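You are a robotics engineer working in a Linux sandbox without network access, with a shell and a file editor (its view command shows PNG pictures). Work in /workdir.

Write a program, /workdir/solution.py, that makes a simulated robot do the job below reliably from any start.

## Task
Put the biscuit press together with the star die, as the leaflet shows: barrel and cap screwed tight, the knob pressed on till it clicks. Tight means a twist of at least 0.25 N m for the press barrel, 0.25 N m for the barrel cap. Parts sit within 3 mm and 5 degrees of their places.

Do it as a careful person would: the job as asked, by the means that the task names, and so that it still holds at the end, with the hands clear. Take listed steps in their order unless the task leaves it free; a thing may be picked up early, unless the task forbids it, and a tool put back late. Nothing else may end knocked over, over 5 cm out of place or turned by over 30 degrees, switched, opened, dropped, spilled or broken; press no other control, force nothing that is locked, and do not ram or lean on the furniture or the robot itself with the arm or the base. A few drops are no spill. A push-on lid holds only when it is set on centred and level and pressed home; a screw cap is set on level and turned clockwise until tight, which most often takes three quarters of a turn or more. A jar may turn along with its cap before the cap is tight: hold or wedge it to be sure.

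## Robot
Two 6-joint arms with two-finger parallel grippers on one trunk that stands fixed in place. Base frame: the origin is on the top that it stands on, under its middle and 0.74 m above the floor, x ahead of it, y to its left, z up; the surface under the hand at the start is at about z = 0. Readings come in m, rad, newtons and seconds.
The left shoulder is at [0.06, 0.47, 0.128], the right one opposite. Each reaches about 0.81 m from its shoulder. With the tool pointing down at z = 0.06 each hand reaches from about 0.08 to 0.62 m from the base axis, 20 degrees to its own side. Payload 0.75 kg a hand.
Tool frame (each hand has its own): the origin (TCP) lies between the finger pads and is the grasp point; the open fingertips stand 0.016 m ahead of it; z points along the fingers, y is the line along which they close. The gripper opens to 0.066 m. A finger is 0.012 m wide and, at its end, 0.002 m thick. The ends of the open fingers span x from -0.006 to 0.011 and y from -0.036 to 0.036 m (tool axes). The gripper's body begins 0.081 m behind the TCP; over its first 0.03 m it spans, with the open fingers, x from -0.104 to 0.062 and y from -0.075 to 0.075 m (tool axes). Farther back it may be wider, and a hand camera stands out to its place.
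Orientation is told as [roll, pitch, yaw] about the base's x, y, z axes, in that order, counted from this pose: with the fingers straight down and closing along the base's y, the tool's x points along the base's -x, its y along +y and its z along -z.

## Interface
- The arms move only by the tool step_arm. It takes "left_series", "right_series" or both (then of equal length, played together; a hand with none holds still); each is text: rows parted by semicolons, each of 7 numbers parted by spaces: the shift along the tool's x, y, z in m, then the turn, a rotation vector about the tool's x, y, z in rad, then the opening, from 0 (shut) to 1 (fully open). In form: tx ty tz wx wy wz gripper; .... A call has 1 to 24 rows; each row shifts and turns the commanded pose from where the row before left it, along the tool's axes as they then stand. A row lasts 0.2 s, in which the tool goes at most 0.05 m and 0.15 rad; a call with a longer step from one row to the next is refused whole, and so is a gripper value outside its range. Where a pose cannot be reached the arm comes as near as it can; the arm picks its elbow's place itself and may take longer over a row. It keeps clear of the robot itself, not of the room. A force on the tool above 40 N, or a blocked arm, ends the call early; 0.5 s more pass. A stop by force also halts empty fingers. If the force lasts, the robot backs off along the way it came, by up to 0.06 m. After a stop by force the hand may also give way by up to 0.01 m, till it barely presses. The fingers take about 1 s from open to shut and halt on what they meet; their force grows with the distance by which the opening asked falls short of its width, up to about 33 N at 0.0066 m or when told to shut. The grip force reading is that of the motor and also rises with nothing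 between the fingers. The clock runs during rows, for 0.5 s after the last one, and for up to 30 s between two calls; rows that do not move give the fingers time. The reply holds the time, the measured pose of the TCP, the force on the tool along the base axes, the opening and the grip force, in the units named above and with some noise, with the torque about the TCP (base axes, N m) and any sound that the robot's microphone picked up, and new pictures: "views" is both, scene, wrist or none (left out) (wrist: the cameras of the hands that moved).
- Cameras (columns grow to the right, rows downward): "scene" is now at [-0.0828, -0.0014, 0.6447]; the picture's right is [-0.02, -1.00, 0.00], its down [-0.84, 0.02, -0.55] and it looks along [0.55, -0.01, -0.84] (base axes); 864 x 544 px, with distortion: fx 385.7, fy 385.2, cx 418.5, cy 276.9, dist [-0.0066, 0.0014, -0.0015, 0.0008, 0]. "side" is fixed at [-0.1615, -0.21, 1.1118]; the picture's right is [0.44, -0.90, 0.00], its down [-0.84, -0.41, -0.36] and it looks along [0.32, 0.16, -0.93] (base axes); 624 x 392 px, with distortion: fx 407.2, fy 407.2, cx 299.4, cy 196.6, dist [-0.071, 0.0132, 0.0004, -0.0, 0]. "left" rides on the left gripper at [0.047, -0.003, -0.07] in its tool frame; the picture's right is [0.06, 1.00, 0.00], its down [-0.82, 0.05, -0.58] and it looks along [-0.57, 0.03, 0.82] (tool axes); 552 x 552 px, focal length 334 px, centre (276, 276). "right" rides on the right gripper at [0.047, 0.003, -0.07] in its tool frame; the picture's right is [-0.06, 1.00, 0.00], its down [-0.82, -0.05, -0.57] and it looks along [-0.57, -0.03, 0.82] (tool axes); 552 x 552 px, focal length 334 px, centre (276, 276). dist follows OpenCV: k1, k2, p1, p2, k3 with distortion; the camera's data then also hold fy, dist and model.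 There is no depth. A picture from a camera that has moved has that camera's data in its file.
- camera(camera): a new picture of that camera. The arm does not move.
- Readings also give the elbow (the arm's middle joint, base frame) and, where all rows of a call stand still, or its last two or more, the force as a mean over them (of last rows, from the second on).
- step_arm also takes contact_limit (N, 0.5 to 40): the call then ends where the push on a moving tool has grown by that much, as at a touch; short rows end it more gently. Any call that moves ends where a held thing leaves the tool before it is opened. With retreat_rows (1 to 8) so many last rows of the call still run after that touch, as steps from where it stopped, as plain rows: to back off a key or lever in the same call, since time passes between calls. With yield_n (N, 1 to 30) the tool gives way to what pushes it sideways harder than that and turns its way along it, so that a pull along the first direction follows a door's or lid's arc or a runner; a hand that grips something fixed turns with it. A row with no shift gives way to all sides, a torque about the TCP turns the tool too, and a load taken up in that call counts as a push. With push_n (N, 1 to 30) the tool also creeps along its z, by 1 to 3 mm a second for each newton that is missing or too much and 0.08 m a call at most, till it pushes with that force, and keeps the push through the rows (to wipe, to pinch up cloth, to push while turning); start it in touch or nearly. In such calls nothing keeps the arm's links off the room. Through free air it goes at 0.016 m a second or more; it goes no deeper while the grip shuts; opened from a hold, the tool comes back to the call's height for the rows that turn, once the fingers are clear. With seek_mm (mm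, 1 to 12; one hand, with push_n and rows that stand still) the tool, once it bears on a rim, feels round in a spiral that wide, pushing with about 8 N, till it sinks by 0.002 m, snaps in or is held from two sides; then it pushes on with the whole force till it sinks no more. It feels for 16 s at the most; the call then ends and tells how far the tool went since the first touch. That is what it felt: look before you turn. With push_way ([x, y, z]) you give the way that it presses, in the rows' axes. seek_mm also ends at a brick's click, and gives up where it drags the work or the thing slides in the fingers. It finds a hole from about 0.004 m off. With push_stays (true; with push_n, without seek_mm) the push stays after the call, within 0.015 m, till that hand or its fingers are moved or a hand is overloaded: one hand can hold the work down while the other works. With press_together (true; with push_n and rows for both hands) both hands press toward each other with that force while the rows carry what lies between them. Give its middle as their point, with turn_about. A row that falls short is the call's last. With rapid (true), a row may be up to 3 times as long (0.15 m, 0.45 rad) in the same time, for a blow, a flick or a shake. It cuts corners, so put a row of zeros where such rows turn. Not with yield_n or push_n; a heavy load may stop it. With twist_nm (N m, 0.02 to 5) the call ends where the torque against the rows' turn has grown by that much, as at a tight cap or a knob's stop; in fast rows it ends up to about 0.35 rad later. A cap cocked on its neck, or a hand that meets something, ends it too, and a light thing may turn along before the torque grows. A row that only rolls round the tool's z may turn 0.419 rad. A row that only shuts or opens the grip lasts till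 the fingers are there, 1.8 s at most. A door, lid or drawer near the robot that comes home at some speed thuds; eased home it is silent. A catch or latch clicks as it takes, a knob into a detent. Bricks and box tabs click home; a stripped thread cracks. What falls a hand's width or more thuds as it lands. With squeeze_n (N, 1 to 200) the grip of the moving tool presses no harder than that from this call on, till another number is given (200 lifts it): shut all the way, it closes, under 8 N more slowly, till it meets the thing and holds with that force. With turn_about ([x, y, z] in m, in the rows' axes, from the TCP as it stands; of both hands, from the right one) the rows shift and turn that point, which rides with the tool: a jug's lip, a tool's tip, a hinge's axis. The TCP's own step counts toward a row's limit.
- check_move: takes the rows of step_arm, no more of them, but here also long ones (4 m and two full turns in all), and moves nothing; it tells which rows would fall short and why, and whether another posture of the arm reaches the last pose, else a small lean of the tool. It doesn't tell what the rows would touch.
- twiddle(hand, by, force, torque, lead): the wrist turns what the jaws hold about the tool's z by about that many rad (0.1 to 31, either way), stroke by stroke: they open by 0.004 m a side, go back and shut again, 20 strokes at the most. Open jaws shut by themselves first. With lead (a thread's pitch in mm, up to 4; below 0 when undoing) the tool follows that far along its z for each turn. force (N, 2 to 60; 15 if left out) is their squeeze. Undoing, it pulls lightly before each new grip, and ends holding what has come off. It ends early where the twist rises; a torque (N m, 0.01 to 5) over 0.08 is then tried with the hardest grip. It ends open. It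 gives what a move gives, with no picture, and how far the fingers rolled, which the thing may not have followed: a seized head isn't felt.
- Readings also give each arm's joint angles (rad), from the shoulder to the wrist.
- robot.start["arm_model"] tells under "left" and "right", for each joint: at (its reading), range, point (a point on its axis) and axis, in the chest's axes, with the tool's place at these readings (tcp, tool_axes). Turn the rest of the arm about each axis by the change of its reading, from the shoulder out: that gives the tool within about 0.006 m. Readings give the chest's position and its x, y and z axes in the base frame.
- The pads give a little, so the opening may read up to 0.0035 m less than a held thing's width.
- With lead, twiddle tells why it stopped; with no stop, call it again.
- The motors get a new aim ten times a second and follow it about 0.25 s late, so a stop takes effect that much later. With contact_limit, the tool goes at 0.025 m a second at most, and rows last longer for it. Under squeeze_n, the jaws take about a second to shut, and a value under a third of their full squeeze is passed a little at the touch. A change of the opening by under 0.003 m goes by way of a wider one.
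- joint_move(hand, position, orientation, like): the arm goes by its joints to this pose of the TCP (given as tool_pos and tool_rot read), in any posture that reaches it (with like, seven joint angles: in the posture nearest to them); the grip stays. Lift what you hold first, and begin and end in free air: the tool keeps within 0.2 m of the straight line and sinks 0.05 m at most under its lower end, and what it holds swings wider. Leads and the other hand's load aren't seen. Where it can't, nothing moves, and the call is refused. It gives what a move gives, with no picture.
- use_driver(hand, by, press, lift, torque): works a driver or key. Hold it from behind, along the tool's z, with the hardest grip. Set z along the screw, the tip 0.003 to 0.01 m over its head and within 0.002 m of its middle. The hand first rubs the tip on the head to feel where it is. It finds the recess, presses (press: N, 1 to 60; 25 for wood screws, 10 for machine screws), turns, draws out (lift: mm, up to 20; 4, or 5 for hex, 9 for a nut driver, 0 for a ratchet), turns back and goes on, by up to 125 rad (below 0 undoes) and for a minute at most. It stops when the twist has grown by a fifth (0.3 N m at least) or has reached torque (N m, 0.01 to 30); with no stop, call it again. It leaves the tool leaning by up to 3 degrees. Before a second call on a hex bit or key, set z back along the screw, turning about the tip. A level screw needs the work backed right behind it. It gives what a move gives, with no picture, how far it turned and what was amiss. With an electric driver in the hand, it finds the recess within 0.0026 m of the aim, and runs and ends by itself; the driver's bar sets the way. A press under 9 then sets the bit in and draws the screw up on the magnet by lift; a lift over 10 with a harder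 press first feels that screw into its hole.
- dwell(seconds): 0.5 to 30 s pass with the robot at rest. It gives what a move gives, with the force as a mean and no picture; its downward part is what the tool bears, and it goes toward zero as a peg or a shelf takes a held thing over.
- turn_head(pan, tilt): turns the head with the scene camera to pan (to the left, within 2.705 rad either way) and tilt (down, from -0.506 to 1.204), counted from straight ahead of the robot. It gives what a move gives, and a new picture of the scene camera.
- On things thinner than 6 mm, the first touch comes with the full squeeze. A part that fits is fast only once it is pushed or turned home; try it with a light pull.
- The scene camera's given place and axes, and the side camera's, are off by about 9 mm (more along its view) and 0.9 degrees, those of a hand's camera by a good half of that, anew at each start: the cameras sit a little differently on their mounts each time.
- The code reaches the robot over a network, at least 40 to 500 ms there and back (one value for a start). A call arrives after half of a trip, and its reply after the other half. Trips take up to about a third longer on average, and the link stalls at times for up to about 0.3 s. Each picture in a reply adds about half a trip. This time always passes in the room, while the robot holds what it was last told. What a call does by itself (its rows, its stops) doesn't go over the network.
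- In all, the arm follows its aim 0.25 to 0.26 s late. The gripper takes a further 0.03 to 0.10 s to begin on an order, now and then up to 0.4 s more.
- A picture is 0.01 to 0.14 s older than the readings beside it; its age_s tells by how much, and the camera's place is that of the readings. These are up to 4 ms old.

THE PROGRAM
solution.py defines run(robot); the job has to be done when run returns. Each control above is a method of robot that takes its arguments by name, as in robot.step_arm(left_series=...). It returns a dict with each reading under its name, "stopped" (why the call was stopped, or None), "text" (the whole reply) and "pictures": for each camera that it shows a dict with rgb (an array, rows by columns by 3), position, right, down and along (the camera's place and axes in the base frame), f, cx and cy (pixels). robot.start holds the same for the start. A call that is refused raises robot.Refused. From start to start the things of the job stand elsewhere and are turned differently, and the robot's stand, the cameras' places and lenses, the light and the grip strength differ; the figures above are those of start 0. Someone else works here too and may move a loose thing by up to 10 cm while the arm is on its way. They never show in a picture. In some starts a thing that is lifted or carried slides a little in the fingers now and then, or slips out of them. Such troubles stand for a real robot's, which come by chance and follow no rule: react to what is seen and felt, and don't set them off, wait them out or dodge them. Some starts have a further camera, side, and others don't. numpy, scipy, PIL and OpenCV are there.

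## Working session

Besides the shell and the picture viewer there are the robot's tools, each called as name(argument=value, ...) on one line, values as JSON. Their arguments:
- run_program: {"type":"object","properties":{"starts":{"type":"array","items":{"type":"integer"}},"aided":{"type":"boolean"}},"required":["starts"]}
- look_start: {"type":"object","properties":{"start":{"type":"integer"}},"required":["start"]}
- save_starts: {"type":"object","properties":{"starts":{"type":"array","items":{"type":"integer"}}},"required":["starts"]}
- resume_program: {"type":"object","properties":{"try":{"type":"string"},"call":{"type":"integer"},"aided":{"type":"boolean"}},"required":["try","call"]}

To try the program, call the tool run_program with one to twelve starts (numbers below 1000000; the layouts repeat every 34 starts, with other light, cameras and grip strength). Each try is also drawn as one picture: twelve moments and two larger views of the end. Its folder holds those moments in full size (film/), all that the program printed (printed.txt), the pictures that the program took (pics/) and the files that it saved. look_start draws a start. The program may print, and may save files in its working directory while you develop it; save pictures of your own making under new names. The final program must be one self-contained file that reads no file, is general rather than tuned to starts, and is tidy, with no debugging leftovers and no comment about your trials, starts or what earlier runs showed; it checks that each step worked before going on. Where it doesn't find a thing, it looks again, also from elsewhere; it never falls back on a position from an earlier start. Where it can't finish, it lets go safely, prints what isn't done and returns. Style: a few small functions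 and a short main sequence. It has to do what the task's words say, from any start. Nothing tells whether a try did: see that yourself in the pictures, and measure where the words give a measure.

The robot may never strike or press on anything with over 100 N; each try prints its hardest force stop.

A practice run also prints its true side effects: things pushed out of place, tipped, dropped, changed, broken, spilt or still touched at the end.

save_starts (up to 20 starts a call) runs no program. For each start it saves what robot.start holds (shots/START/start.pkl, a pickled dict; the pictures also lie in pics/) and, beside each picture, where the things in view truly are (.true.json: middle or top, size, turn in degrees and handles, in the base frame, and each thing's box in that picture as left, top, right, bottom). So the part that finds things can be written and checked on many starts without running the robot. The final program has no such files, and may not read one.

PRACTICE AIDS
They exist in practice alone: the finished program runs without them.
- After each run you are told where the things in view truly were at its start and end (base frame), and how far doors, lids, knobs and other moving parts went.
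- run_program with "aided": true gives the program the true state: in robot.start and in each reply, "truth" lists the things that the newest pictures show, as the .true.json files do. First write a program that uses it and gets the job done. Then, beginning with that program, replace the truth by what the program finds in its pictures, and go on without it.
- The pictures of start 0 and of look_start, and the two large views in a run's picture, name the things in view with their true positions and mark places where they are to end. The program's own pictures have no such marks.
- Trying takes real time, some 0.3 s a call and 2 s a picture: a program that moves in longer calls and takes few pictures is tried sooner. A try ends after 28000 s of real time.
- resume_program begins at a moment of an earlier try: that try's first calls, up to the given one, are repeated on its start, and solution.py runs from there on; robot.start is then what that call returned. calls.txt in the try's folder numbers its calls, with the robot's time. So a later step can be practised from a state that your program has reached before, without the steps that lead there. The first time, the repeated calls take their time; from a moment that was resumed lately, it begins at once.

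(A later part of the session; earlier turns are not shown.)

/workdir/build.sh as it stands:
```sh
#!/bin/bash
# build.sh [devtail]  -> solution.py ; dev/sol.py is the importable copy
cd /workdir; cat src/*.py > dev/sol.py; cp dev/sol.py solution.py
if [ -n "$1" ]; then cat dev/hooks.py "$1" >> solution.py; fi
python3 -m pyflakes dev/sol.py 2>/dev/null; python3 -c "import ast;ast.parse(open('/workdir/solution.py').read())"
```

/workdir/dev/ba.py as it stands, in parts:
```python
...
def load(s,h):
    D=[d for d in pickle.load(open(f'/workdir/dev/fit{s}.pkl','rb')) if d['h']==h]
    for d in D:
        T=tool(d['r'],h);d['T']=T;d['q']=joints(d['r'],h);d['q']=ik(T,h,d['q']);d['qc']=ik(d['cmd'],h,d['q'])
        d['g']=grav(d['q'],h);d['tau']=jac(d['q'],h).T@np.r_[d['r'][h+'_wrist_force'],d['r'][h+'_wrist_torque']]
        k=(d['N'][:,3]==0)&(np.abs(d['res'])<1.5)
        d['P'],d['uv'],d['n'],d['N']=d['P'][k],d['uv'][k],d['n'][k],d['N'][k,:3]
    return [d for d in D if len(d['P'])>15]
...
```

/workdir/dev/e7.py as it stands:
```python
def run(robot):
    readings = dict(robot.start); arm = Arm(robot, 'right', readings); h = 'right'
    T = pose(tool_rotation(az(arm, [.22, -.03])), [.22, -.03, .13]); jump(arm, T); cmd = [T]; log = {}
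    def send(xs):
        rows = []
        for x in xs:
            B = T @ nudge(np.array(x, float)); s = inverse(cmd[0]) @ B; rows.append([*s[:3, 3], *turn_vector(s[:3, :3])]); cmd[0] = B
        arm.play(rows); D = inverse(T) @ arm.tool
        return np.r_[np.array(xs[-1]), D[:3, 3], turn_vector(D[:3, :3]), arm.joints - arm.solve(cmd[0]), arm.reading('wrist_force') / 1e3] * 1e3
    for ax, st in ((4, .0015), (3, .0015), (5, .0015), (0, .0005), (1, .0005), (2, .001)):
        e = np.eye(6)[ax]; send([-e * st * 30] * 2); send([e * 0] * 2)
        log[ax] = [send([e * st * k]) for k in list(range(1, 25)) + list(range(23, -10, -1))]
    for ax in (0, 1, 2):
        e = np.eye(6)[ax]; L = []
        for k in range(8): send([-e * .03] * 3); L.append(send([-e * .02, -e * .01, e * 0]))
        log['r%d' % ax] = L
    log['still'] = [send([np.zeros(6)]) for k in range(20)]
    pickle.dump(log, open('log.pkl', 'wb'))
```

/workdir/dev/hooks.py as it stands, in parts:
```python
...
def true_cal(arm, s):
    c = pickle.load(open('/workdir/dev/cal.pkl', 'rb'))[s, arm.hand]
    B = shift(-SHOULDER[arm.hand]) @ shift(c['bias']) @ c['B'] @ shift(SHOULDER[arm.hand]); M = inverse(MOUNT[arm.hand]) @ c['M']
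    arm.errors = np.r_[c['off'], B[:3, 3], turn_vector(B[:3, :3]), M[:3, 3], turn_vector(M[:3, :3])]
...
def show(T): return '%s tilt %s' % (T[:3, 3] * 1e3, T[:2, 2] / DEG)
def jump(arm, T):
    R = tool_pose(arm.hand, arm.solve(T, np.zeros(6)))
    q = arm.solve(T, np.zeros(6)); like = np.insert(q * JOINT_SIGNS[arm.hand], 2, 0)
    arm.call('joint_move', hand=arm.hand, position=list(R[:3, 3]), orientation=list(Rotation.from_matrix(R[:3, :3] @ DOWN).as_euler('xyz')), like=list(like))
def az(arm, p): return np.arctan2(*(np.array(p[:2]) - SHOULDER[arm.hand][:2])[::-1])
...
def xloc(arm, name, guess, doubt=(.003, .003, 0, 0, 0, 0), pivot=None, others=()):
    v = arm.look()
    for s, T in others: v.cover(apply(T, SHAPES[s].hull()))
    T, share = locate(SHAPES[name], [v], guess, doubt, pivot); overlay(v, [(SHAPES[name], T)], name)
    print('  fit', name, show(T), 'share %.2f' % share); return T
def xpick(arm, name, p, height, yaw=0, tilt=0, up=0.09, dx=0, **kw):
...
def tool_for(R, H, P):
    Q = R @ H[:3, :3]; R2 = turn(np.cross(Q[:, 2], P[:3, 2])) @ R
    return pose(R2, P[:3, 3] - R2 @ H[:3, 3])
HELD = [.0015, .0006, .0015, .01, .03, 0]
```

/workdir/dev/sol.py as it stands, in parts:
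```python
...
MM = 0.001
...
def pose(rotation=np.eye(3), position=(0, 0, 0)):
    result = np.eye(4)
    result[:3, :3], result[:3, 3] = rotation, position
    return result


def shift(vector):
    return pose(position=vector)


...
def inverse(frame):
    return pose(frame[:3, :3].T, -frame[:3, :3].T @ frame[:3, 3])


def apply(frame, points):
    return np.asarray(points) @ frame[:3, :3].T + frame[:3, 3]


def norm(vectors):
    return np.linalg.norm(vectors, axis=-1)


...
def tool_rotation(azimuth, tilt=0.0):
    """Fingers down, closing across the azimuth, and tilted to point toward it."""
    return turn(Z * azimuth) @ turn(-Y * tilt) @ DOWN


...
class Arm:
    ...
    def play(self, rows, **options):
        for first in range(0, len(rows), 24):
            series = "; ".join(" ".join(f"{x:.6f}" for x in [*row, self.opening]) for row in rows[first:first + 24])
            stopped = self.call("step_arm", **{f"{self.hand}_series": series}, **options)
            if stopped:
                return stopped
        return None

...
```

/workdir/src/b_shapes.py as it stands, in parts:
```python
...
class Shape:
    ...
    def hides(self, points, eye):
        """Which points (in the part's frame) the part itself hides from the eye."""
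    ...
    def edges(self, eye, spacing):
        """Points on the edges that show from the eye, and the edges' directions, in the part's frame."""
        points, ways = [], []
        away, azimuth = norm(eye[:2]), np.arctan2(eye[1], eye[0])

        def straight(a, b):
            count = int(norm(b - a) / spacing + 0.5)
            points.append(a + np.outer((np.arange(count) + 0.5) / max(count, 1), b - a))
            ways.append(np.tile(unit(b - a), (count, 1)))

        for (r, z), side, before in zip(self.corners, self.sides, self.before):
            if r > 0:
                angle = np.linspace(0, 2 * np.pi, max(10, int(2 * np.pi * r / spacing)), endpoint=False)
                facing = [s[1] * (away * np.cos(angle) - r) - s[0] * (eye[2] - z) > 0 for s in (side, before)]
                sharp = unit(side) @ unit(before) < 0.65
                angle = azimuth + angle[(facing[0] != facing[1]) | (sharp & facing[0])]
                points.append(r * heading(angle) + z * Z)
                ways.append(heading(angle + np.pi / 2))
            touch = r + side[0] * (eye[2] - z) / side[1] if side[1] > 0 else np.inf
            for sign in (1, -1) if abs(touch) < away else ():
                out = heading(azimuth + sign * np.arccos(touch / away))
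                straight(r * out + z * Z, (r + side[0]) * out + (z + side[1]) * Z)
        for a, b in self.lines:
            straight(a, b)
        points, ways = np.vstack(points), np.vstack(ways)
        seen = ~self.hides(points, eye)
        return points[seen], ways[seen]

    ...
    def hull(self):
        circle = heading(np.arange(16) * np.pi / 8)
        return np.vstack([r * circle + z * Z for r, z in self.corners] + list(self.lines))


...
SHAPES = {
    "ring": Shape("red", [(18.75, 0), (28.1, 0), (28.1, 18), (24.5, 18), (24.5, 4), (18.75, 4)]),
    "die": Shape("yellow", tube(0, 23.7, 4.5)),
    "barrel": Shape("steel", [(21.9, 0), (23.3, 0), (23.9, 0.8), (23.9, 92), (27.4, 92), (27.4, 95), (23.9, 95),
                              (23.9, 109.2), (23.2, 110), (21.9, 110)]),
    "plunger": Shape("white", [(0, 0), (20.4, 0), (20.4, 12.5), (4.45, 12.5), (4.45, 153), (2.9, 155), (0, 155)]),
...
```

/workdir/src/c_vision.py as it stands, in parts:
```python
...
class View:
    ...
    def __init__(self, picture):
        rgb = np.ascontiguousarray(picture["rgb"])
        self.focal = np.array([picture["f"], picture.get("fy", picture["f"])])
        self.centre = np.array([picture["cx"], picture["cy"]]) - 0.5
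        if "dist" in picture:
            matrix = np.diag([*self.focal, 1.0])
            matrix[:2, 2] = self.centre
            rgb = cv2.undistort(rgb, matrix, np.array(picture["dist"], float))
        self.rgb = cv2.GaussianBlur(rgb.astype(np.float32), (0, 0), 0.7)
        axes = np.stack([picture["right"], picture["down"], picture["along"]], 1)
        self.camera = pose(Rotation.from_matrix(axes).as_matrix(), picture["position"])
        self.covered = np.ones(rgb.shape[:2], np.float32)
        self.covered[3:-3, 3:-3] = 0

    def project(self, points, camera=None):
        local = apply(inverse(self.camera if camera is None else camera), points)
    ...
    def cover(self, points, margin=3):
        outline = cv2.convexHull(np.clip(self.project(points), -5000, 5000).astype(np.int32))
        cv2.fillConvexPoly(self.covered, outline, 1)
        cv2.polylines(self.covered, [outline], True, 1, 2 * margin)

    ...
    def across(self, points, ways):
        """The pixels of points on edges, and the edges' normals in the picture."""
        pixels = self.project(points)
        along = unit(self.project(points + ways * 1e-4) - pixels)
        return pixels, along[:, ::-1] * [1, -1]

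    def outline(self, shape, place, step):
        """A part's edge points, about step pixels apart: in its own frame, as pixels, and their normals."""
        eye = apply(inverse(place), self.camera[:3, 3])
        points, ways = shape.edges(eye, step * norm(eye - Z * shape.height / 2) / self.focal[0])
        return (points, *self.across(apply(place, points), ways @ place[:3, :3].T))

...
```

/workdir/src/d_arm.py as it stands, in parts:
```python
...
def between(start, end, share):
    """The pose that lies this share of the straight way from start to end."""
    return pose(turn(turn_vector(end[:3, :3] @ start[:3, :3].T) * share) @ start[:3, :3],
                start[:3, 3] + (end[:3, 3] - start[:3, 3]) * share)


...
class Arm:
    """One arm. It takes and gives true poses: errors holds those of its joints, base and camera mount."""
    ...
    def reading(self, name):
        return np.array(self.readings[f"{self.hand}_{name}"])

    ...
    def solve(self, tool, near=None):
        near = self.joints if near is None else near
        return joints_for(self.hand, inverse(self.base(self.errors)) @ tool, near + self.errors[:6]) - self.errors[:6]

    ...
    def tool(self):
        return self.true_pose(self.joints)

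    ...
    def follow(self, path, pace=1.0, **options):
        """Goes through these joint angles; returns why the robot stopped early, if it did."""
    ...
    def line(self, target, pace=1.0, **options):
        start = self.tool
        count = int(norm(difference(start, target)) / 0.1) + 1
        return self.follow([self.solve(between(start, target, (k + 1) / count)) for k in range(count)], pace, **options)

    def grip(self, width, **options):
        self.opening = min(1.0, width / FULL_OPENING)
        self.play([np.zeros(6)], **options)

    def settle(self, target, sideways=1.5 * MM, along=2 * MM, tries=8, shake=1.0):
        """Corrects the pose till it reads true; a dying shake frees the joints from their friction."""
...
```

```bash
cd /workdir; cat > dev/plot.py <<'EOF'
import cv2,numpy as np
COL=[(0,0,255),(0,160,0),(255,0,0),(200,0,200),(0,160,200),(160,160,0),(0,0,0)]
def panel(Y,title,W=420,H=260,X=None):
    Y=np.array(Y,float);im=np.full((H,W,3),255,np.uint8);lo,hi=Y.min(),Y.max();hi+=1e-9
    for i in range(Y.shape[1]):
        x=np.linspace(30,W-5,len(Y));P=np.c_[x,H-10-(Y[:,i]-lo)/(hi-lo)*(H-30)].astype(np.int32);cv2.polylines(im,[P],False,COL[i],1,cv2.LINE_AA)
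        for p in P: cv2.circle(im,tuple(p),1,COL[i],-1)
    cv2.putText(im,'%s  [%.1f..%.1f]'%(title,lo,hi),(4,13),0,.45,(0,0,0),1);cv2.rectangle(im,(0,0),(W-1,H-1),(0,0,0));return im
EOF
cd dev; python3 - <<'EOF'
import pickle,glob
from plot import *
np.set_printoptions(precision=1,suppress=True,linewidth=200)
L=pickle.load(open(sorted(glob.glob('/workdir/runs/*/log.pkl'))[-1],'rb'));R=[]
for ax in (4,3,5,0,1,2):
    A=np.array(L[ax]);R.append(np.hstack([panel(A[:,6:9]-A[:,0:3]-(A[:1,6:9]-A[:1,:3]),'ax%d pos err xyz=rgb'%ax),panel(A[:,9:12]-A[:1,9:12],'rot'),panel(A[:,12:18],'joint-cmd r g b m y c'),panel(A[:,18:],'force')]))
cv2.imwrite('/workdir/v/a.png',np.vstack(R))
for k in ('r0','r1','r2','still'): A=np.array(L[k]);print(k,A[:,6:18].mean(0),A[:,6:18].std(0))
EOF
```

```text
r0 [ 0.3 -0.1 21.1 -0.  46.2 -1.9 -0.1 46.2 -1.7 -0.   1.7 -2. ] [0.4 0.1 0.2 0.1 0.4 0.2 0.2 1.4 2.3 0.1 1.1 0. ]
r1 [ 1.1 -1.6 19.6 -0.4 41.5 -1.7 -3.5 38.9  4.7  0.2 -2.1 -5.3] [0.2 0.7 1.3 0.2 3.5 0.4 1.6 2.8 0.7 0.2 0.6 1.9]
r2 [ 0.5 -0.6 12.6  0.  30.5 -1.7 -1.3 28.  -1.8 -0.1  4.3 -3. ] [0.7 0.2 1.4 0.3 3.4 0.5 0.5 2.7 3.6 0.3 2.  0. ]
still [ 2.   0.1 12.3 -0.1 30.  -3.3  0.3 22.3  6.4  0.   1.3 -3. ] [0.2 0.3 0.2 0.2 0.7 0.5 0.5 1.  1.7 0.2 1.2 0. ]
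```

View /workdir/v/a.png

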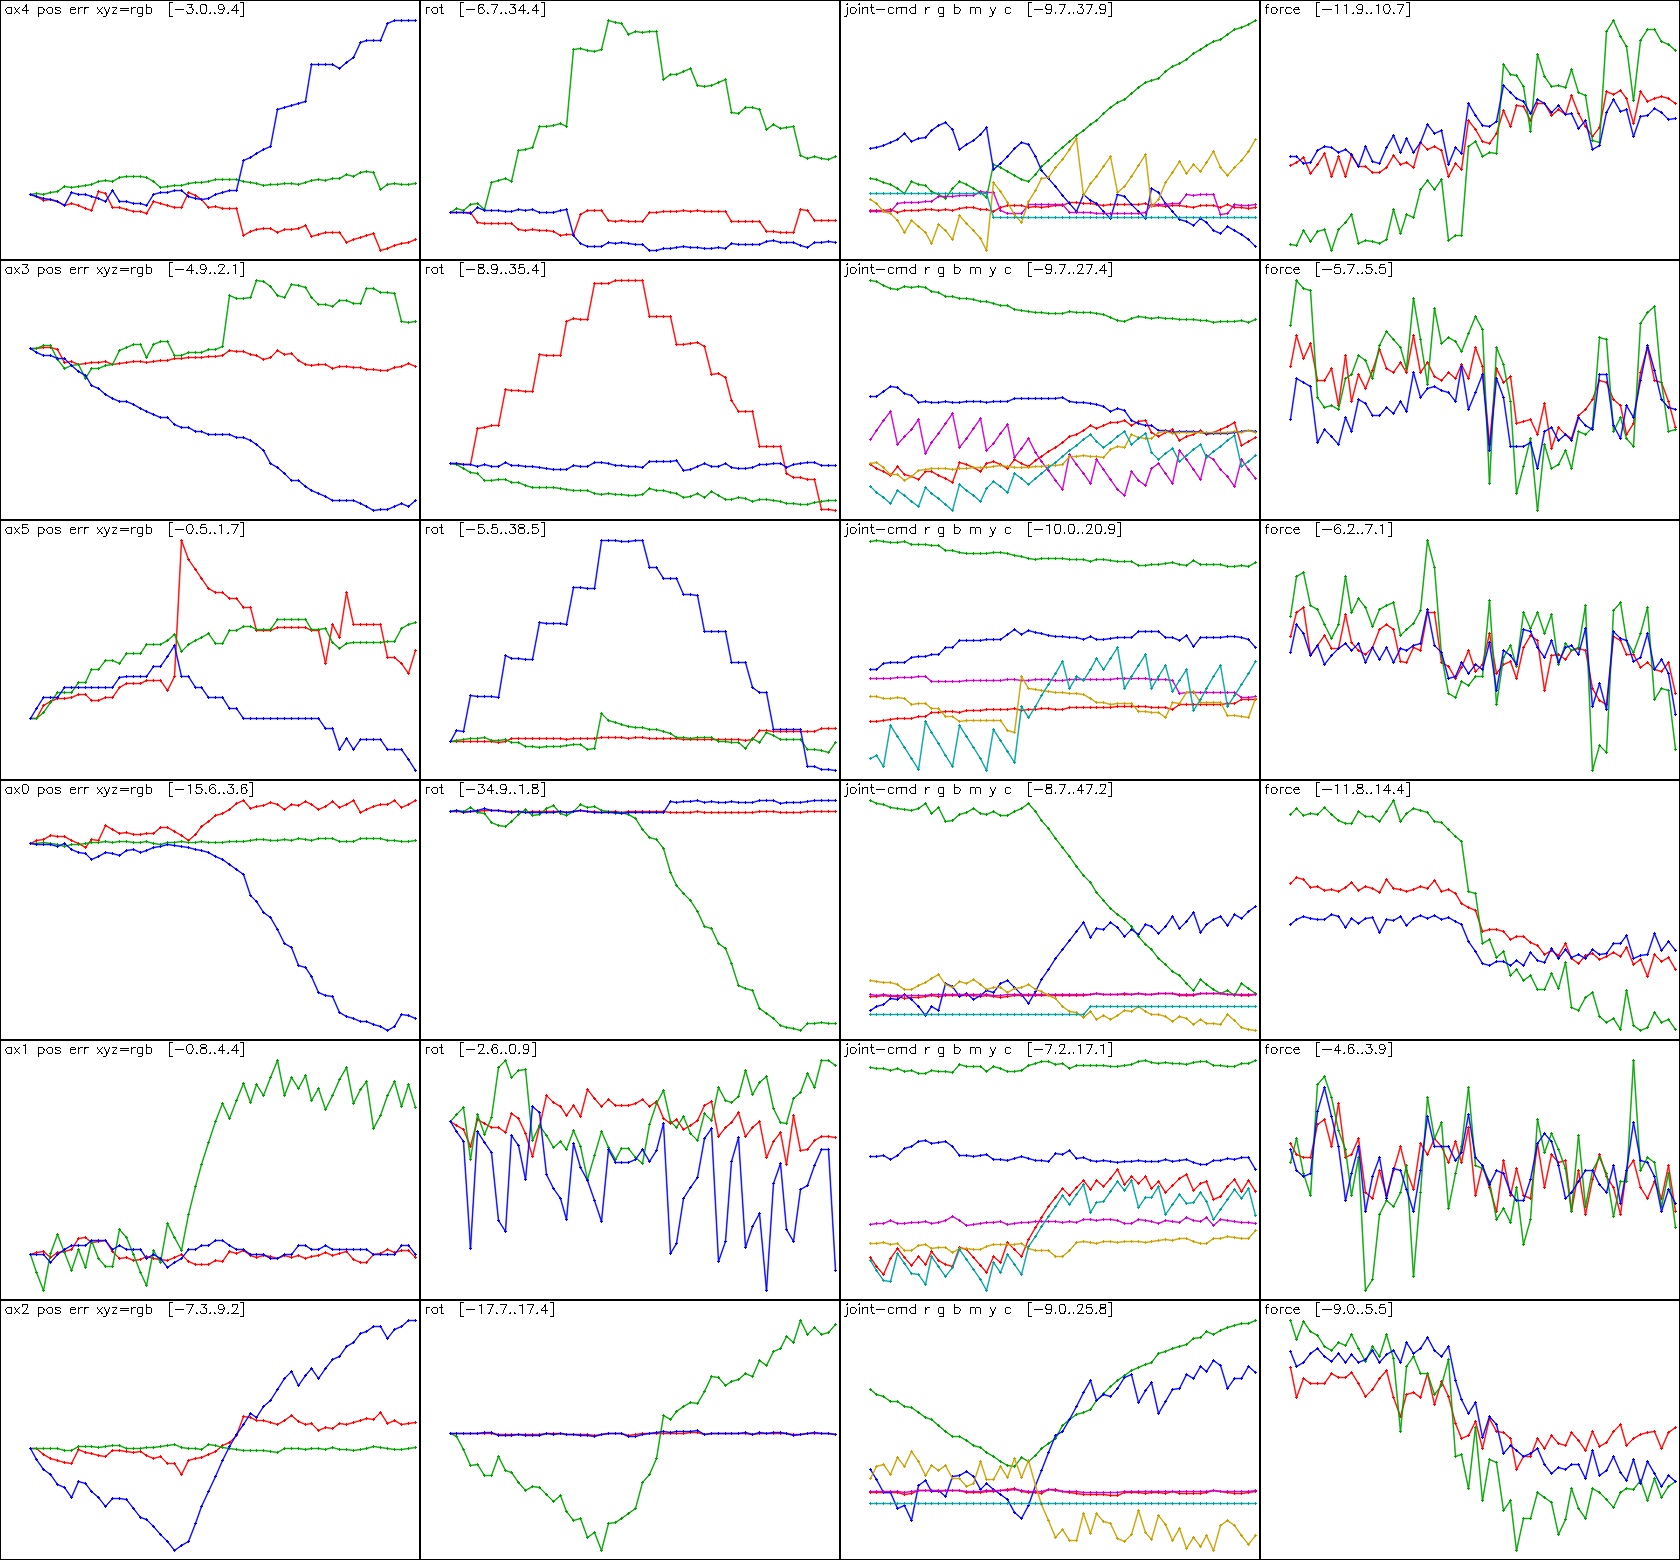

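```bash
cd /workdir; python3 - <<'EOF'
s=open('dev/e7.py').read()
s=s.replace("arm.play(rows);","arm.play(rows + [[0, 0, 0, 0, 0, W], [0, 0, 0, 0, 0, -W]]);").replace("def run(robot):","W = .06\ndef run(robot):")
open('dev/e7b.py','w').write(s)
EOF
./build.sh dev/e7b.py
```

```text
(no output)
```

run_program(starts=[0], aided=true)

```text
start 0: the program ran to its end; ended at 593 s after 423 calls; force stops 0; side effects: none; picture: runs/015_start0/film.png
truly, at the start (base frame, m): die ring middle [0.174, -0.003, 0.009], turned 113.0 degrees; star die middle [0.178, -0.185, 0.019], turned 90.0 degrees; plunger middle [0.084, 0.276, 0.078], turned -90.0 degrees; finger grip middle [0.288, -0.16, 0.019], turned -90.0 degrees; stop sleeve middle [0.048, -0.088, 0.012], turned -167.0 degrees; press barrel middle [0.408, 0.281, 0.055], turned 87.0 degrees; barrel cap middle [0.189, 0.296, 0.016], turned -111.0 degrees; plunger knob middle [0.096, 0.035, 0.015], turned 46.0 degrees; ribbon die middle [0.178, -0.26, 0.019], turned 90.0 degrees; yellow t-shirt middle [0.2, -0.693, 0.011]; barrel board middle [0.238, 0.22, 0.004], turned -90.0 degrees; die board middle [0.238, -0.185, 0.008], turned -90.0 degrees
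truly, at the end (base frame, m): die ring middle [0.174, -0.003, 0.009], turned 113.0 degrees; star die middle [0.178, -0.185, 0.019], turned 90.0 degrees; plunger middle [0.084, 0.276, 0.078], turned -90.0 degrees; finger grip middle [0.288, -0.16, 0.019], turned -90.0 degrees; stop sleeve middle [0.048, -0.088, 0.012], turned -167.0 degrees; press barrel middle [0.408, 0.281, 0.055], turned 87.0 degrees; barrel cap middle [0.189, 0.296, 0.016], turned -111.0 degrees; plunger knob middle [0.096, 0.035, 0.015], turned 46.0 degrees; flower die middle [0.178, -0.11, 0.019], turned 90.0 degrees; die board middle [0.238, -0.185, 0.008], turned -90.0 degrees; ribbon die middle [0.178, -0.26, 0.019], turned 90.0 degrees; press leaflet middle [0.494, 0.018, 0.133], turned -85.0 degrees; barrel board middle [0.238, 0.22, 0.004], turned -90.0 degrees
```

```bash
cd /workdir/dev; cat > p7.py <<'EOF'
import pickle,glob
from plot import *
np.set_printoptions(precision=1,suppress=True,linewidth=200)
L=pickle.load(open(sorted(glob.glob('/workdir/runs/*/log.pkl'))[-1],'rb'));R=[]
for ax in (4,3,0,1,2):
    A=np.array(L[ax]);R.append(np.hstack([panel(A[:,6:9]-A[:,0:3]-(A[:1,6:9]-A[:1,:3]),'ax%d pos err xyz=rgb'%ax,H=220),panel(A[:,9:12]-A[:1,9:12],'rot',H=220),panel(A[:,12:18],'joint-cmd r g b m y c',H=220)]))
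cv2.imwrite('/workdir/v/a.png',np.vstack(R))
for k in ('r0','r1','r2','still'): A=np.array(L[k]);print(k,A[:,6:18].mean(0),A[:,6:18].std(0))
EOF
python3 p7.py
```

```text
r0 [ 0.8 -0.1 20.9 -0.3 47.3  3.8 -0.4 45.2 -0.6  0.4  2.7  3.4] [0.4 0.2 0.1 1.6 2.7 3.1 0.3 2.2 3.5 1.6 3.5 3.2]
r1 [ 1.3 -1.2 17.7 -1.7 38.9  6.  -3.2 35.   4.6  1.7 -0.7  2.5] [0.4 0.6 1.7 0.7 3.6 1.6 1.5 2.6 1.7 0.7 1.6 0.5]
r2 [ 0.7 -0.1 11.6 -1.6 27.6  2.8 -1.  24.7  0.3  1.7  2.6  1.5] [0.4 0.2 1.6 1.  2.9 1.8 0.5 2.9 2.9 1.  3.  1.9]
still [ 1.6 -0.3 11.3  0.2 25.1  4.3 -0.5 19.7  7.3 -0.1 -1.9  3.8] [0.4 0.1 0.2 0.1 1.6 1.8 0.3 0.7 1.6 0.1 1.6 1.8]
```

View /workdir/v/a.png

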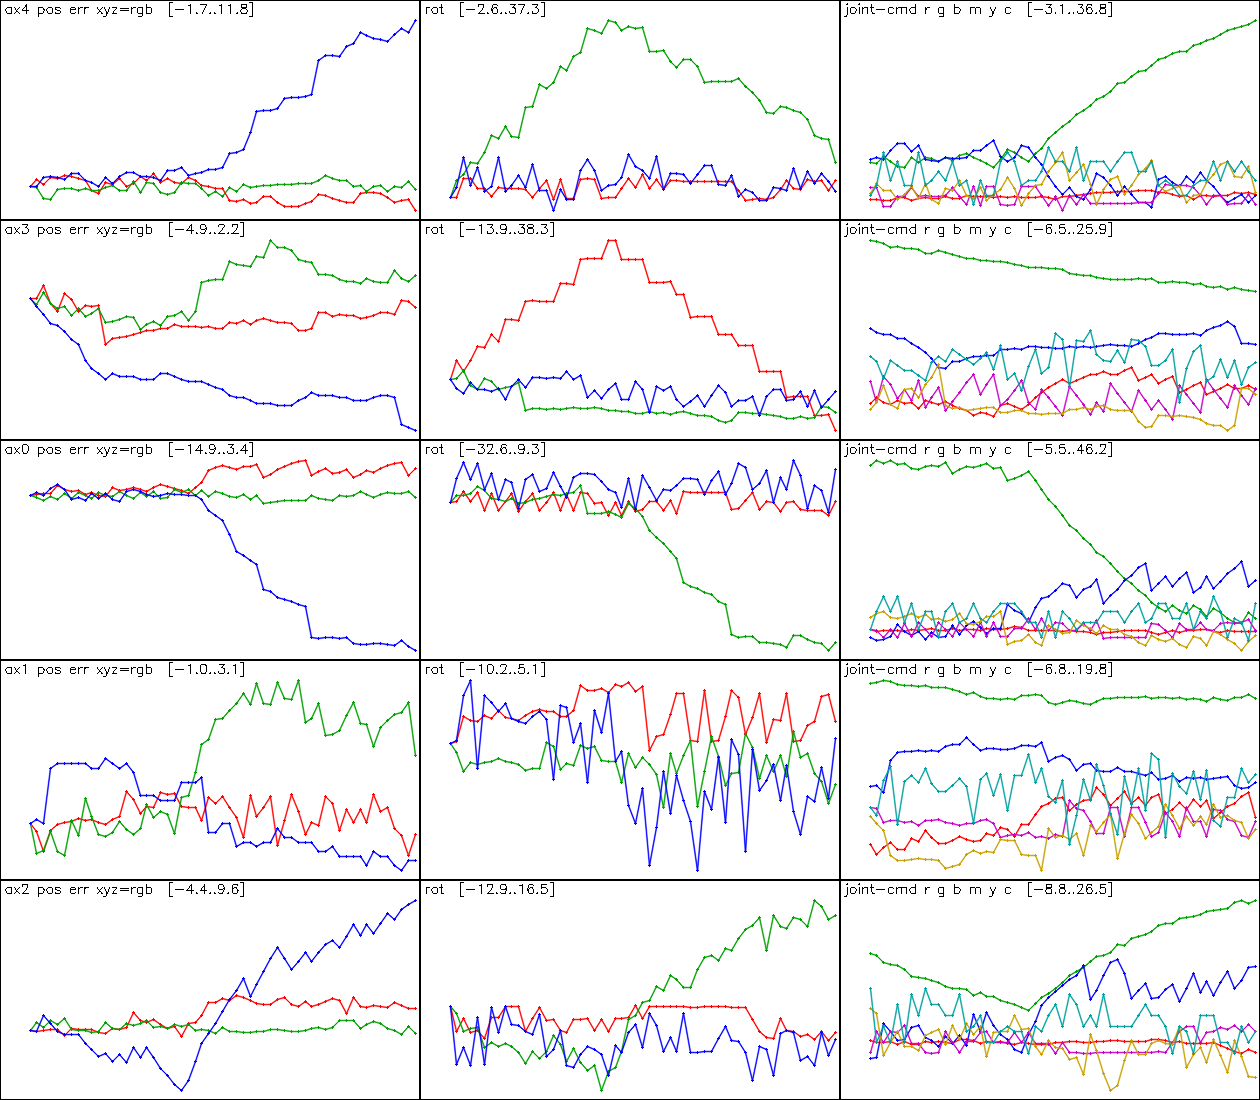

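```bash
cd /workdir
python3 - <<'EOF'
s=open('src/d_arm.py').read()
s=s.replace('''    def grip(self''','''    def creep(self, point, goal, gate, steps=60):
        """Lowers a point of the tool to the goal in small steps, each taken only while it is in line with the goal.

        Returns how far above the goal it has stopped.
        """
        unanswered = 0.0
        for _ in range(steps):
            miss = goal - apply(self.tool, point)
            if miss[2] > -0.3 * MM or unanswered > 8 * MM:
                break
            sink = np.clip(-miss[2] / 4, 1.5 * MM, 6 * MM) * (norm(miss[:2]) < gate + max(0, -miss[2] - 6 * MM) / 6)
            self.play([[*np.r_[0.7 * miss[:2], -sink] @ self.tool[:3, :3], 0, 0, 0]])
            sunk = goal[2] - apply(self.tool, point)[2] - miss[2]
            unanswered = max(0, unanswered + sink - 2 * sunk)
            TRACE.append(np.r_[apply(self.tool, point) - goal, sink, unanswered, self.reading("wrist_force")[2] / 1e3] * 1e3)
        return apply(self.tool, point)[2] - goal[2]

    def grip(self''')
open('src/d_arm.py','w').write(s)
EOF
echo "TRACE = []" >> dev/hooks.py
cat > dev/e5.py <<'EOF'
def run(robot):
    readings = dict(robot.start); arm = Arm(robot, 'left', readings); true_cal(arm, 0); other = Arm(robot, 'right', readings)
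    jump(other, pose(tool_rotation(0), [.3, -.47, .25]))
    H = xpick(arm, 'barrel', [.408, .281, 0], 0.096, dx=.001)
    ring = shift([.178, -.004, 0]); R = tool_rotation(az(arm, [.178, -.004]))
    T = tool_for(R, H, shift([0.0, 0, .06]) @ ring); arm.follow([arm.solve(shift([0, 0, .02]) @ T), arm.solve(T)]); arm.settle(T, .004, .004); logs = []
    for trial in range(10):
        T = tool_for(R, H, shift([0.0, 0, .05]) @ ring) @ shift([-.02, 0, 0]); arm.line(T)
        H = inverse(arm.tool) @ xloc(arm, 'barrel', arm.tool @ H, HELD, arm.tool); print('  H', show(H))
        ring = xloc(arm, 'ring', ring, others=[('barrel', arm.tool @ H)])
        T = tool_for(R, H, shift(Z * .06) @ ring); arm.line(T); T = shift(-Z * .022) @ T; arm.line(T, .5); arm.line(T, .5)
        print('  start', show(inverse(ring) @ arm.tool @ H)); TRACE.clear()
        left = arm.creep(H[:3, 3], ring[:3, 3] + Z * .014, .0006); logs.append(np.array(TRACE))
        print('  down', len(TRACE), show(inverse(ring) @ arm.tool @ H), arm.reading('wrist_force'))
        t = {t['name']: t for t in robot.camera(camera='scene')['truth']}; print('      TRUE', t['press barrel']['centre'], t['die ring']['centre'])
        arm.line(shift(Z * .05) @ arm.tool, .3)
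    pickle.dump(logs, open('log.pkl', 'wb'))
EOF
./build.sh dev/e5.py
```

```text
(no output)
```

resume_program(try="007_start0", call=52, aided=true)

```text
start 0: the program ran to its end; ended at 587 s after 456 calls; force stops 0; side effects: press barrel is still touched; picture: runs/016_start0/film.png
truly, at the start (base frame, m): die ring middle [0.174, -0.003, 0.009], turned 113.0 degrees; star die middle [0.178, -0.185, 0.019], turned 90.0 degrees; plunger middle [0.084, 0.276, 0.078], turned -90.0 degrees; finger grip middle [0.288, -0.16, 0.019], turned -90.0 degrees; stop sleeve middle [0.048, -0.088, 0.012], turned -167.0 degrees; press barrel middle [0.408, 0.281, 0.055], turned 87.0 degrees; barrel cap middle [0.189, 0.296, 0.016], turned -111.0 degrees; plunger knob middle [0.096, 0.035, 0.015], turned 46.0 degrees; ribbon die middle [0.178, -0.26, 0.019], turned 90.0 degrees; yellow t-shirt middle [0.2, -0.693, 0.011]; barrel board middle [0.238, 0.22, 0.004], turned -90.0 degrees; die board middle [0.238, -0.185, 0.008], turned -90.0 degrees
truly, at the end (base frame, m): die ring middle [0.201, 0.015, 0.036], turned 112.0 degrees; star die middle [0.201, 0.014, 0.034], turned 92.0 degrees; plunger middle [0.084, 0.276, 0.078], turned -90.0 degrees; finger grip middle [0.288, -0.16, 0.019], turned -90.0 degrees; stop sleeve middle [0.048, -0.088, 0.012], turned -167.0 degrees; press barrel middle [0.202, 0.013, 0.097], turned 38.0 degrees; barrel cap middle [0.189, 0.296, 0.016], turned -111.0 degrees; plunger knob middle [0.096, 0.035, 0.015], turned 46.0 degrees; flower die middle [0.178, -0.11, 0.019], turned 90.0 degrees; die board middle [0.238, -0.185, 0.008], turned -90.0 degrees; barrel board middle [0.238, 0.22, 0.004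], turned -90.0 degrees; ribbon die middle [0.178, -0.26, 0.019], turned 90.0 degrees; press leaflet middle [0.501, 0.014, 0.133], turned -86.0 degrees; yellow t-shirt middle [0.2, -0.693, 0.011]
t [ 0.03  0.14 37.78] tilt [-0.08  0.39]
  down 39 [-0.29 -0.11 15.63] tilt [-0.68  3.  ] [  3.2 -12.   10.2]
      TRUE [0.174, 0.006, 0.07] [0.175, 0.005, 0.009]
  fit barrel [179.79 -17.58  70.89] tilt [-0.29  1.68] share 0.62
  H [ 7.79 -0.24 93.22] tilt [-2.92 -0.24]
  fit ring [180.89  -5.17   0.  ] tilt [0. 0.] share 0.20
  start [ 1.03  1.28 35.53] tilt [ 0.1  -0.39]
  down 40 [ 0.35 -0.85 15.98] tilt [-0.31  0.93] [ 3.6 -6.4 13.3]
      TRUE [0.182, -0.006, 0.07] [0.182, -0.005, 0.009]
  fit barrel [185.26 -28.33  67.64] tilt [-0.35  0.72] share 0.91
  H [ 6.76  0.11 94.19] tilt [-3.9  -0.37]
  fit ring [176.43  -0.08   0.  ] tilt [0. 0.] share 0.21
  start [-0.16  0.7  37.6 ] tilt [0.07 0.04]
  down 10 [ 1.09 -2.52 25.21] tilt [-0.19  1.35] [ 1.1 -2.5  0.2]
      TRUE [0.178, 0.0, 0.08] [0.178, -0.001, 0.019]
  fit barrel [181.86 -20.42  71.96] tilt [-0.43  2.16] share 0.93
  H [ 6.93  0.25 94.65] tilt [-3.79 -0.46]
  fit ring [181.97   5.84   0.  ] tilt [0. 0.] share 0.20
  start [-0.14  0.76 38.94] tilt [-0.06  0.  ]
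  down 36 [-0.5  -1.19 14.8 ] tilt [-0.43  2.56] [  3.4 -10.3  12.2]
      TRUE [0.182, 0.01, 0.07] [0.182, 0.01, 0.009]
  fit barrel [185.31 -12.99  72.02] tilt [0.38 1.21] share 0.79
  H [ 7.99 -0.58 94.18] tilt [-4.89  0.01]
  fit ring [189.24  -1.29   0.  ] tilt [0. 0.] share 0.25
  start [ 1.52  1.29 32.55] tilt [ 0.18 -0.47]
  down 57 [-0.43 -0.15 15.32] tilt [-0.42  1.72] [ 2.6 -7.8  8.9]
      TRUE [0.189, 0.003, 0.07] [0.19, 0.003, 0.009]
  fit barrel [194.16 -19.43  71.18] tilt [-0.37  1.32] share 0.78
  H [ 9.24 -0.15 94.16] tilt [-5.5  -0.07]
  fit ring [192.83  -8.41   0.  ] tilt [0. 0.] share 0.23
  start [ 0.95 -0.22 34.29] tilt [-0.2  -0.31]
  down 38 [-0.46 -0.91 14.95] tilt [-0.53  1.93] [ 3.5 -9.7 13. ]
      TRUE [0.193, -0.005, 0.07] [0.193, -0.005, 0.009]
  fit barrel [197.65 -27.32  70.7 ] tilt [-0.7   0.78] share 0.83
  H [10.31  0.3  92.  ] tilt [-6.18 -0.54]
  fit ring [196.14  -3.17   0.  ] tilt [0. 0.] share 0.25
  start [ 0.51 -0.63 37.99] tilt [0.07 0.19]
  down 31 [-0.28 -0.03 16.79] tilt [-0.42  2.38] [  2.3 -10.5   8.5]
      TRUE [0.196, 0.002, 0.07] [0.196, 0.001, 0.009]
  fit barrel [201.75 -23.77  72.01] tilt [0.21 1.59] share 0.75
  H [12.34 -0.56 93.46] tilt [-6.99 -0.04]
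  fit ring [202.52   3.31   0.  ] tilt [0. 0.] share 0.28
  start [ 1.01  0.93 38.04] tilt [-0.25 -0.12]
  down 40 [ 0.02 -1.2  15.2 ] tilt [-0.83  2.46] [ 2.6 -8.5 10.4]
      TRUE [0.203, 0.007, 0.07] [0.204, 0.007, 0.009]
```

```bash
cd /workdir/dev; cat > p5.py <<'EOF'
import pickle,glob
from plot import *
L=pickle.load(open(sorted(glob.glob('/workdir/runs/*/log.pkl'))[-1],'rb'));R=[]
for A in L: R.append(np.vstack([panel(np.c_[np.clip(A[:,:2],-3,3),0*A[:,0],0*A[:,0]-3,0*A[:,0]+3],'xy',W=330,H=150),panel(np.c_[A[:,2],A[:,4:6],0*A[:,0]+4],'z unans Fz',W=330,H=200)]))
R+=[R[0]*0]*(-len(R)%5)
cv2.imwrite('/workdir/v/a.png',np.vstack([np.hstack(R[i:i+5]) for i in range(0,len(R),5)]))
EOF
python3 p5.py; grep -E "TRUE|down" $(ls -d ../runs/* | tail -1)/printed.txt
```

```text
  down 18 [ 0.43 -0.24 18.58] tilt [-0.45  2.33] [  4.8 -11.8  10.4]
      TRUE [0.177, -0.001, 0.073] [0.177, -0.003, 0.009]
  down 19 [ 0.19 -0.83 18.32] tilt [-0.36  2.11] [  2.6 -11.    9.4]
      TRUE [0.176, 0.002, 0.073] [0.176, -0.001, 0.009]
  down 39 [-0.29 -0.11 15.63] tilt [-0.68  3.  ] [  3.2 -12.   10.2]
      TRUE [0.174, 0.006, 0.07] [0.175, 0.005, 0.009]
  down 40 [ 0.35 -0.85 15.98] tilt [-0.31  0.93] [ 3.6 -6.4 13.3]
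      TRUE [0.182, -0.006, 0.07] [0.182, -0.005, 0.009]
  down 10 [ 1.09 -2.52 25.21] tilt [-0.19  1.35] [ 1.1 -2.5  0.2]
      TRUE [0.178, 0.0, 0.08] [0.178, -0.001, 0.019]
  down 36 [-0.5  -1.19 14.8 ] tilt [-0.43  2.56] [  3.4 -10.3  12.2]
      TRUE [0.182, 0.01, 0.07] [0.182, 0.01, 0.009]
  down 57 [-0.43 -0.15 15.32] tilt [-0.42  1.72] [ 2.6 -7.8  8.9]
      TRUE [0.189, 0.003, 0.07] [0.19, 0.003, 0.009]
  down 38 [-0.46 -0.91 14.95] tilt [-0.53  1.93] [ 3.5 -9.7 13. ]
      TRUE [0.193, -0.005, 0.07] [0.193, -0.005, 0.009]
  down 31 [-0.28 -0.03 16.79] tilt [-0.42  2.38] [  2.3 -10.5   8.5]
      TRUE [0.196, 0.002, 0.07] [0.196, 0.001, 0.009]
  down 40 [ 0.02 -1.2  15.2 ] tilt [-0.83  2.46] [ 2.6 -8.5 10.4]
      TRUE [0.203, 0.007, 0.07] [0.204, 0.007, 0.009]
```

View /workdir/v/a.png

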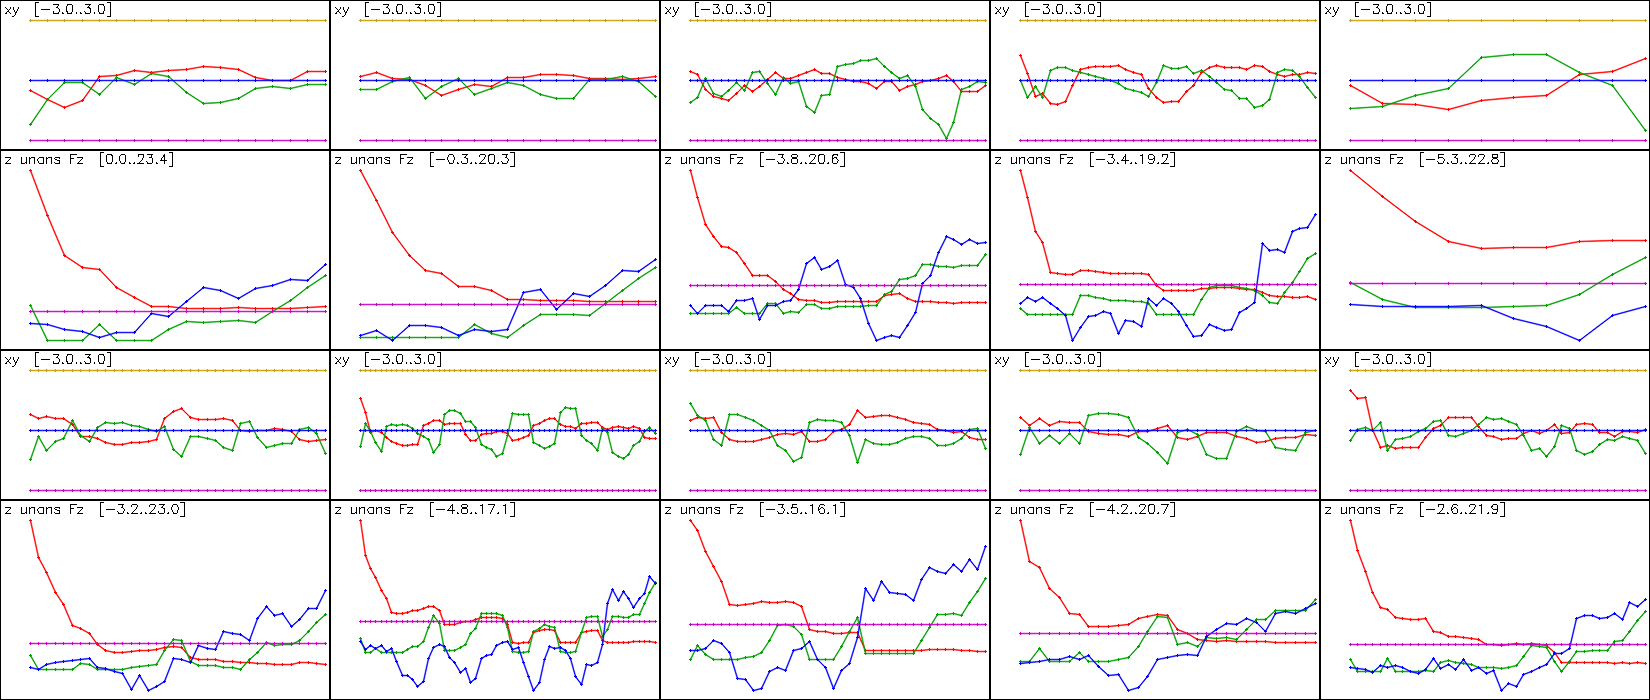

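```bash
cd /workdir
python3 - <<'EOF'
s=open('src/d_arm.py').read()
i=s.index('    def creep');j=s.index('    def grip(self')
s=s[:i]+'''    def creep(self, target, point, gate, patience=7 * MM):
        """Goes down to the target in small steps, each taken only while a point of the tool is in line.

        Returns how far above the target the point has stopped.
        """
        unanswered = 0.0
        for _ in range(70):
            miss = apply(target, point) - apply(self.tool, point)
            if miss[2] > -0.3 * MM or unanswered > patience:
                break
            sink = np.clip(-miss[2] / 4, 1.5 * MM, 6 * MM) * (norm(miss[:2]) < gate + max(0, -miss[2] - 6 * MM) / 6)
            self.line(shift(-Z * sink) @ between(self.tool, shift(-Z * miss[2]) @ target, 0.7))
            sunk = (apply(target, point) - apply(self.tool, point) - miss)[2]
            unanswered = max(0, unanswered + sink - 2 * sunk)
            TRACE.append(np.r_[apply(self.tool, point) - apply(target, point), sink, unanswered, self.reading("wrist_force")[2] / 1e3] * 1e3)
        return (apply(self.tool, point) - apply(target, point))[2]

'''+s[j:]
open('src/d_arm.py','w').write(s)
s=open('src/b_shapes.py').read()
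s=s.replace("            if r > 0:\n","            if r > 0 and before[0] * side[1] > before[1] * side[0]:\n")
open('src/b_shapes.py','w').write(s)
s=open('src/c_vision.py').read()
s=s.replace("        self.covered[3:-3, 3:-3] = 0\n","        self.covered[3:-3, 3:-3] = 0\n        self.screens = []\n")
s=s.replace("        return (points, *self.across(","""        for other, at in self.screens:
            if other is not shape:
                seen = ~other.hides(apply(inverse(at) @ place, points), apply(inverse(at), self.camera[:3, 3]))
                points, ways = points[seen], ways[seen]
        return (points, *self.across(""")
open('src/c_vision.py','w').write(s)
s=open('dev/hooks.py').read()
s=s.replace("    for s, T in others: v.cover(apply(T, SHAPES[s].hull()))","    v.screens = [(SHAPES[s], T) for s, T in others]")
open('dev/hooks.py','w').write(s)
EOF
cat > dev/e5.py <<'EOF'
def run(robot):
    readings = dict(robot.start); arm = Arm(robot, 'left', readings); true_cal(arm, 0); other = Arm(robot, 'right', readings)
    jump(other, pose(tool_rotation(0), [.3, -.47, .25]))
    H = xpick(arm, 'barrel', [.408, .281, 0], 0.096, dx=.001)
    ring = shift([.178, -.004, 0]); R = tool_rotation(az(arm, [.178, -.004]))
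    T = tool_for(R, H, shift([0.0, 0, .06]) @ ring); arm.follow([arm.solve(shift([0, 0, .02]) @ T), arm.solve(T)]); arm.settle(T, .004, .004); logs = []
    for trial in range(10):
        T = tool_for(R, H, shift([0.0, 0, .05]) @ ring) @ shift([-.02, 0, 0]); arm.line(T)
        H = inverse(arm.tool) @ xloc(arm, 'barrel', arm.tool @ H, HELD, arm.tool); print('  H', show(H))
        ring = xloc(arm, 'ring', ring, others=[('barrel', arm.tool @ H), ('die', shift(Z * .004) @ ring)])
        T = tool_for(R, H, shift(Z * .06) @ ring); arm.line(T); T = shift(-Z * .02) @ T; arm.line(T, .5)
        print('  start', show(inverse(ring) @ arm.tool @ H)); TRACE.clear()
        left = arm.creep(tool_for(R, H, shift(Z * .014) @ ring), H[:3, 3], .0006); logs.append(np.array(TRACE))
        print('  down', len(TRACE), show(inverse(ring) @ arm.tool @ H), arm.reading('wrist_force'))
        t = {t['name']: t for t in robot.camera(camera='scene')['truth']}; print('      TRUE', t['press barrel']['centre'], t['die ring']['centre'])
        if t['press barrel']['centre'][2] < .072:
            arm.play([[0, 0, 0, 0, 0, -.1]] * 5); arm.play([[0, 0, -.004, 0, 0, -.1]] * 8)
        arm.line(shift(Z * .05) @ arm.tool, .3)
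        t = {t['name']: t for t in robot.camera(camera='scene')['truth']}; print('      UP', t['press barrel']['centre'], t['die ring']['centre'])
        if t['die ring']['centre'][2] > .012: break
    pickle.dump(logs, open('log.pkl', 'wb'))
EOF
./build.sh dev/e5.py
```

```text
(no output)
```

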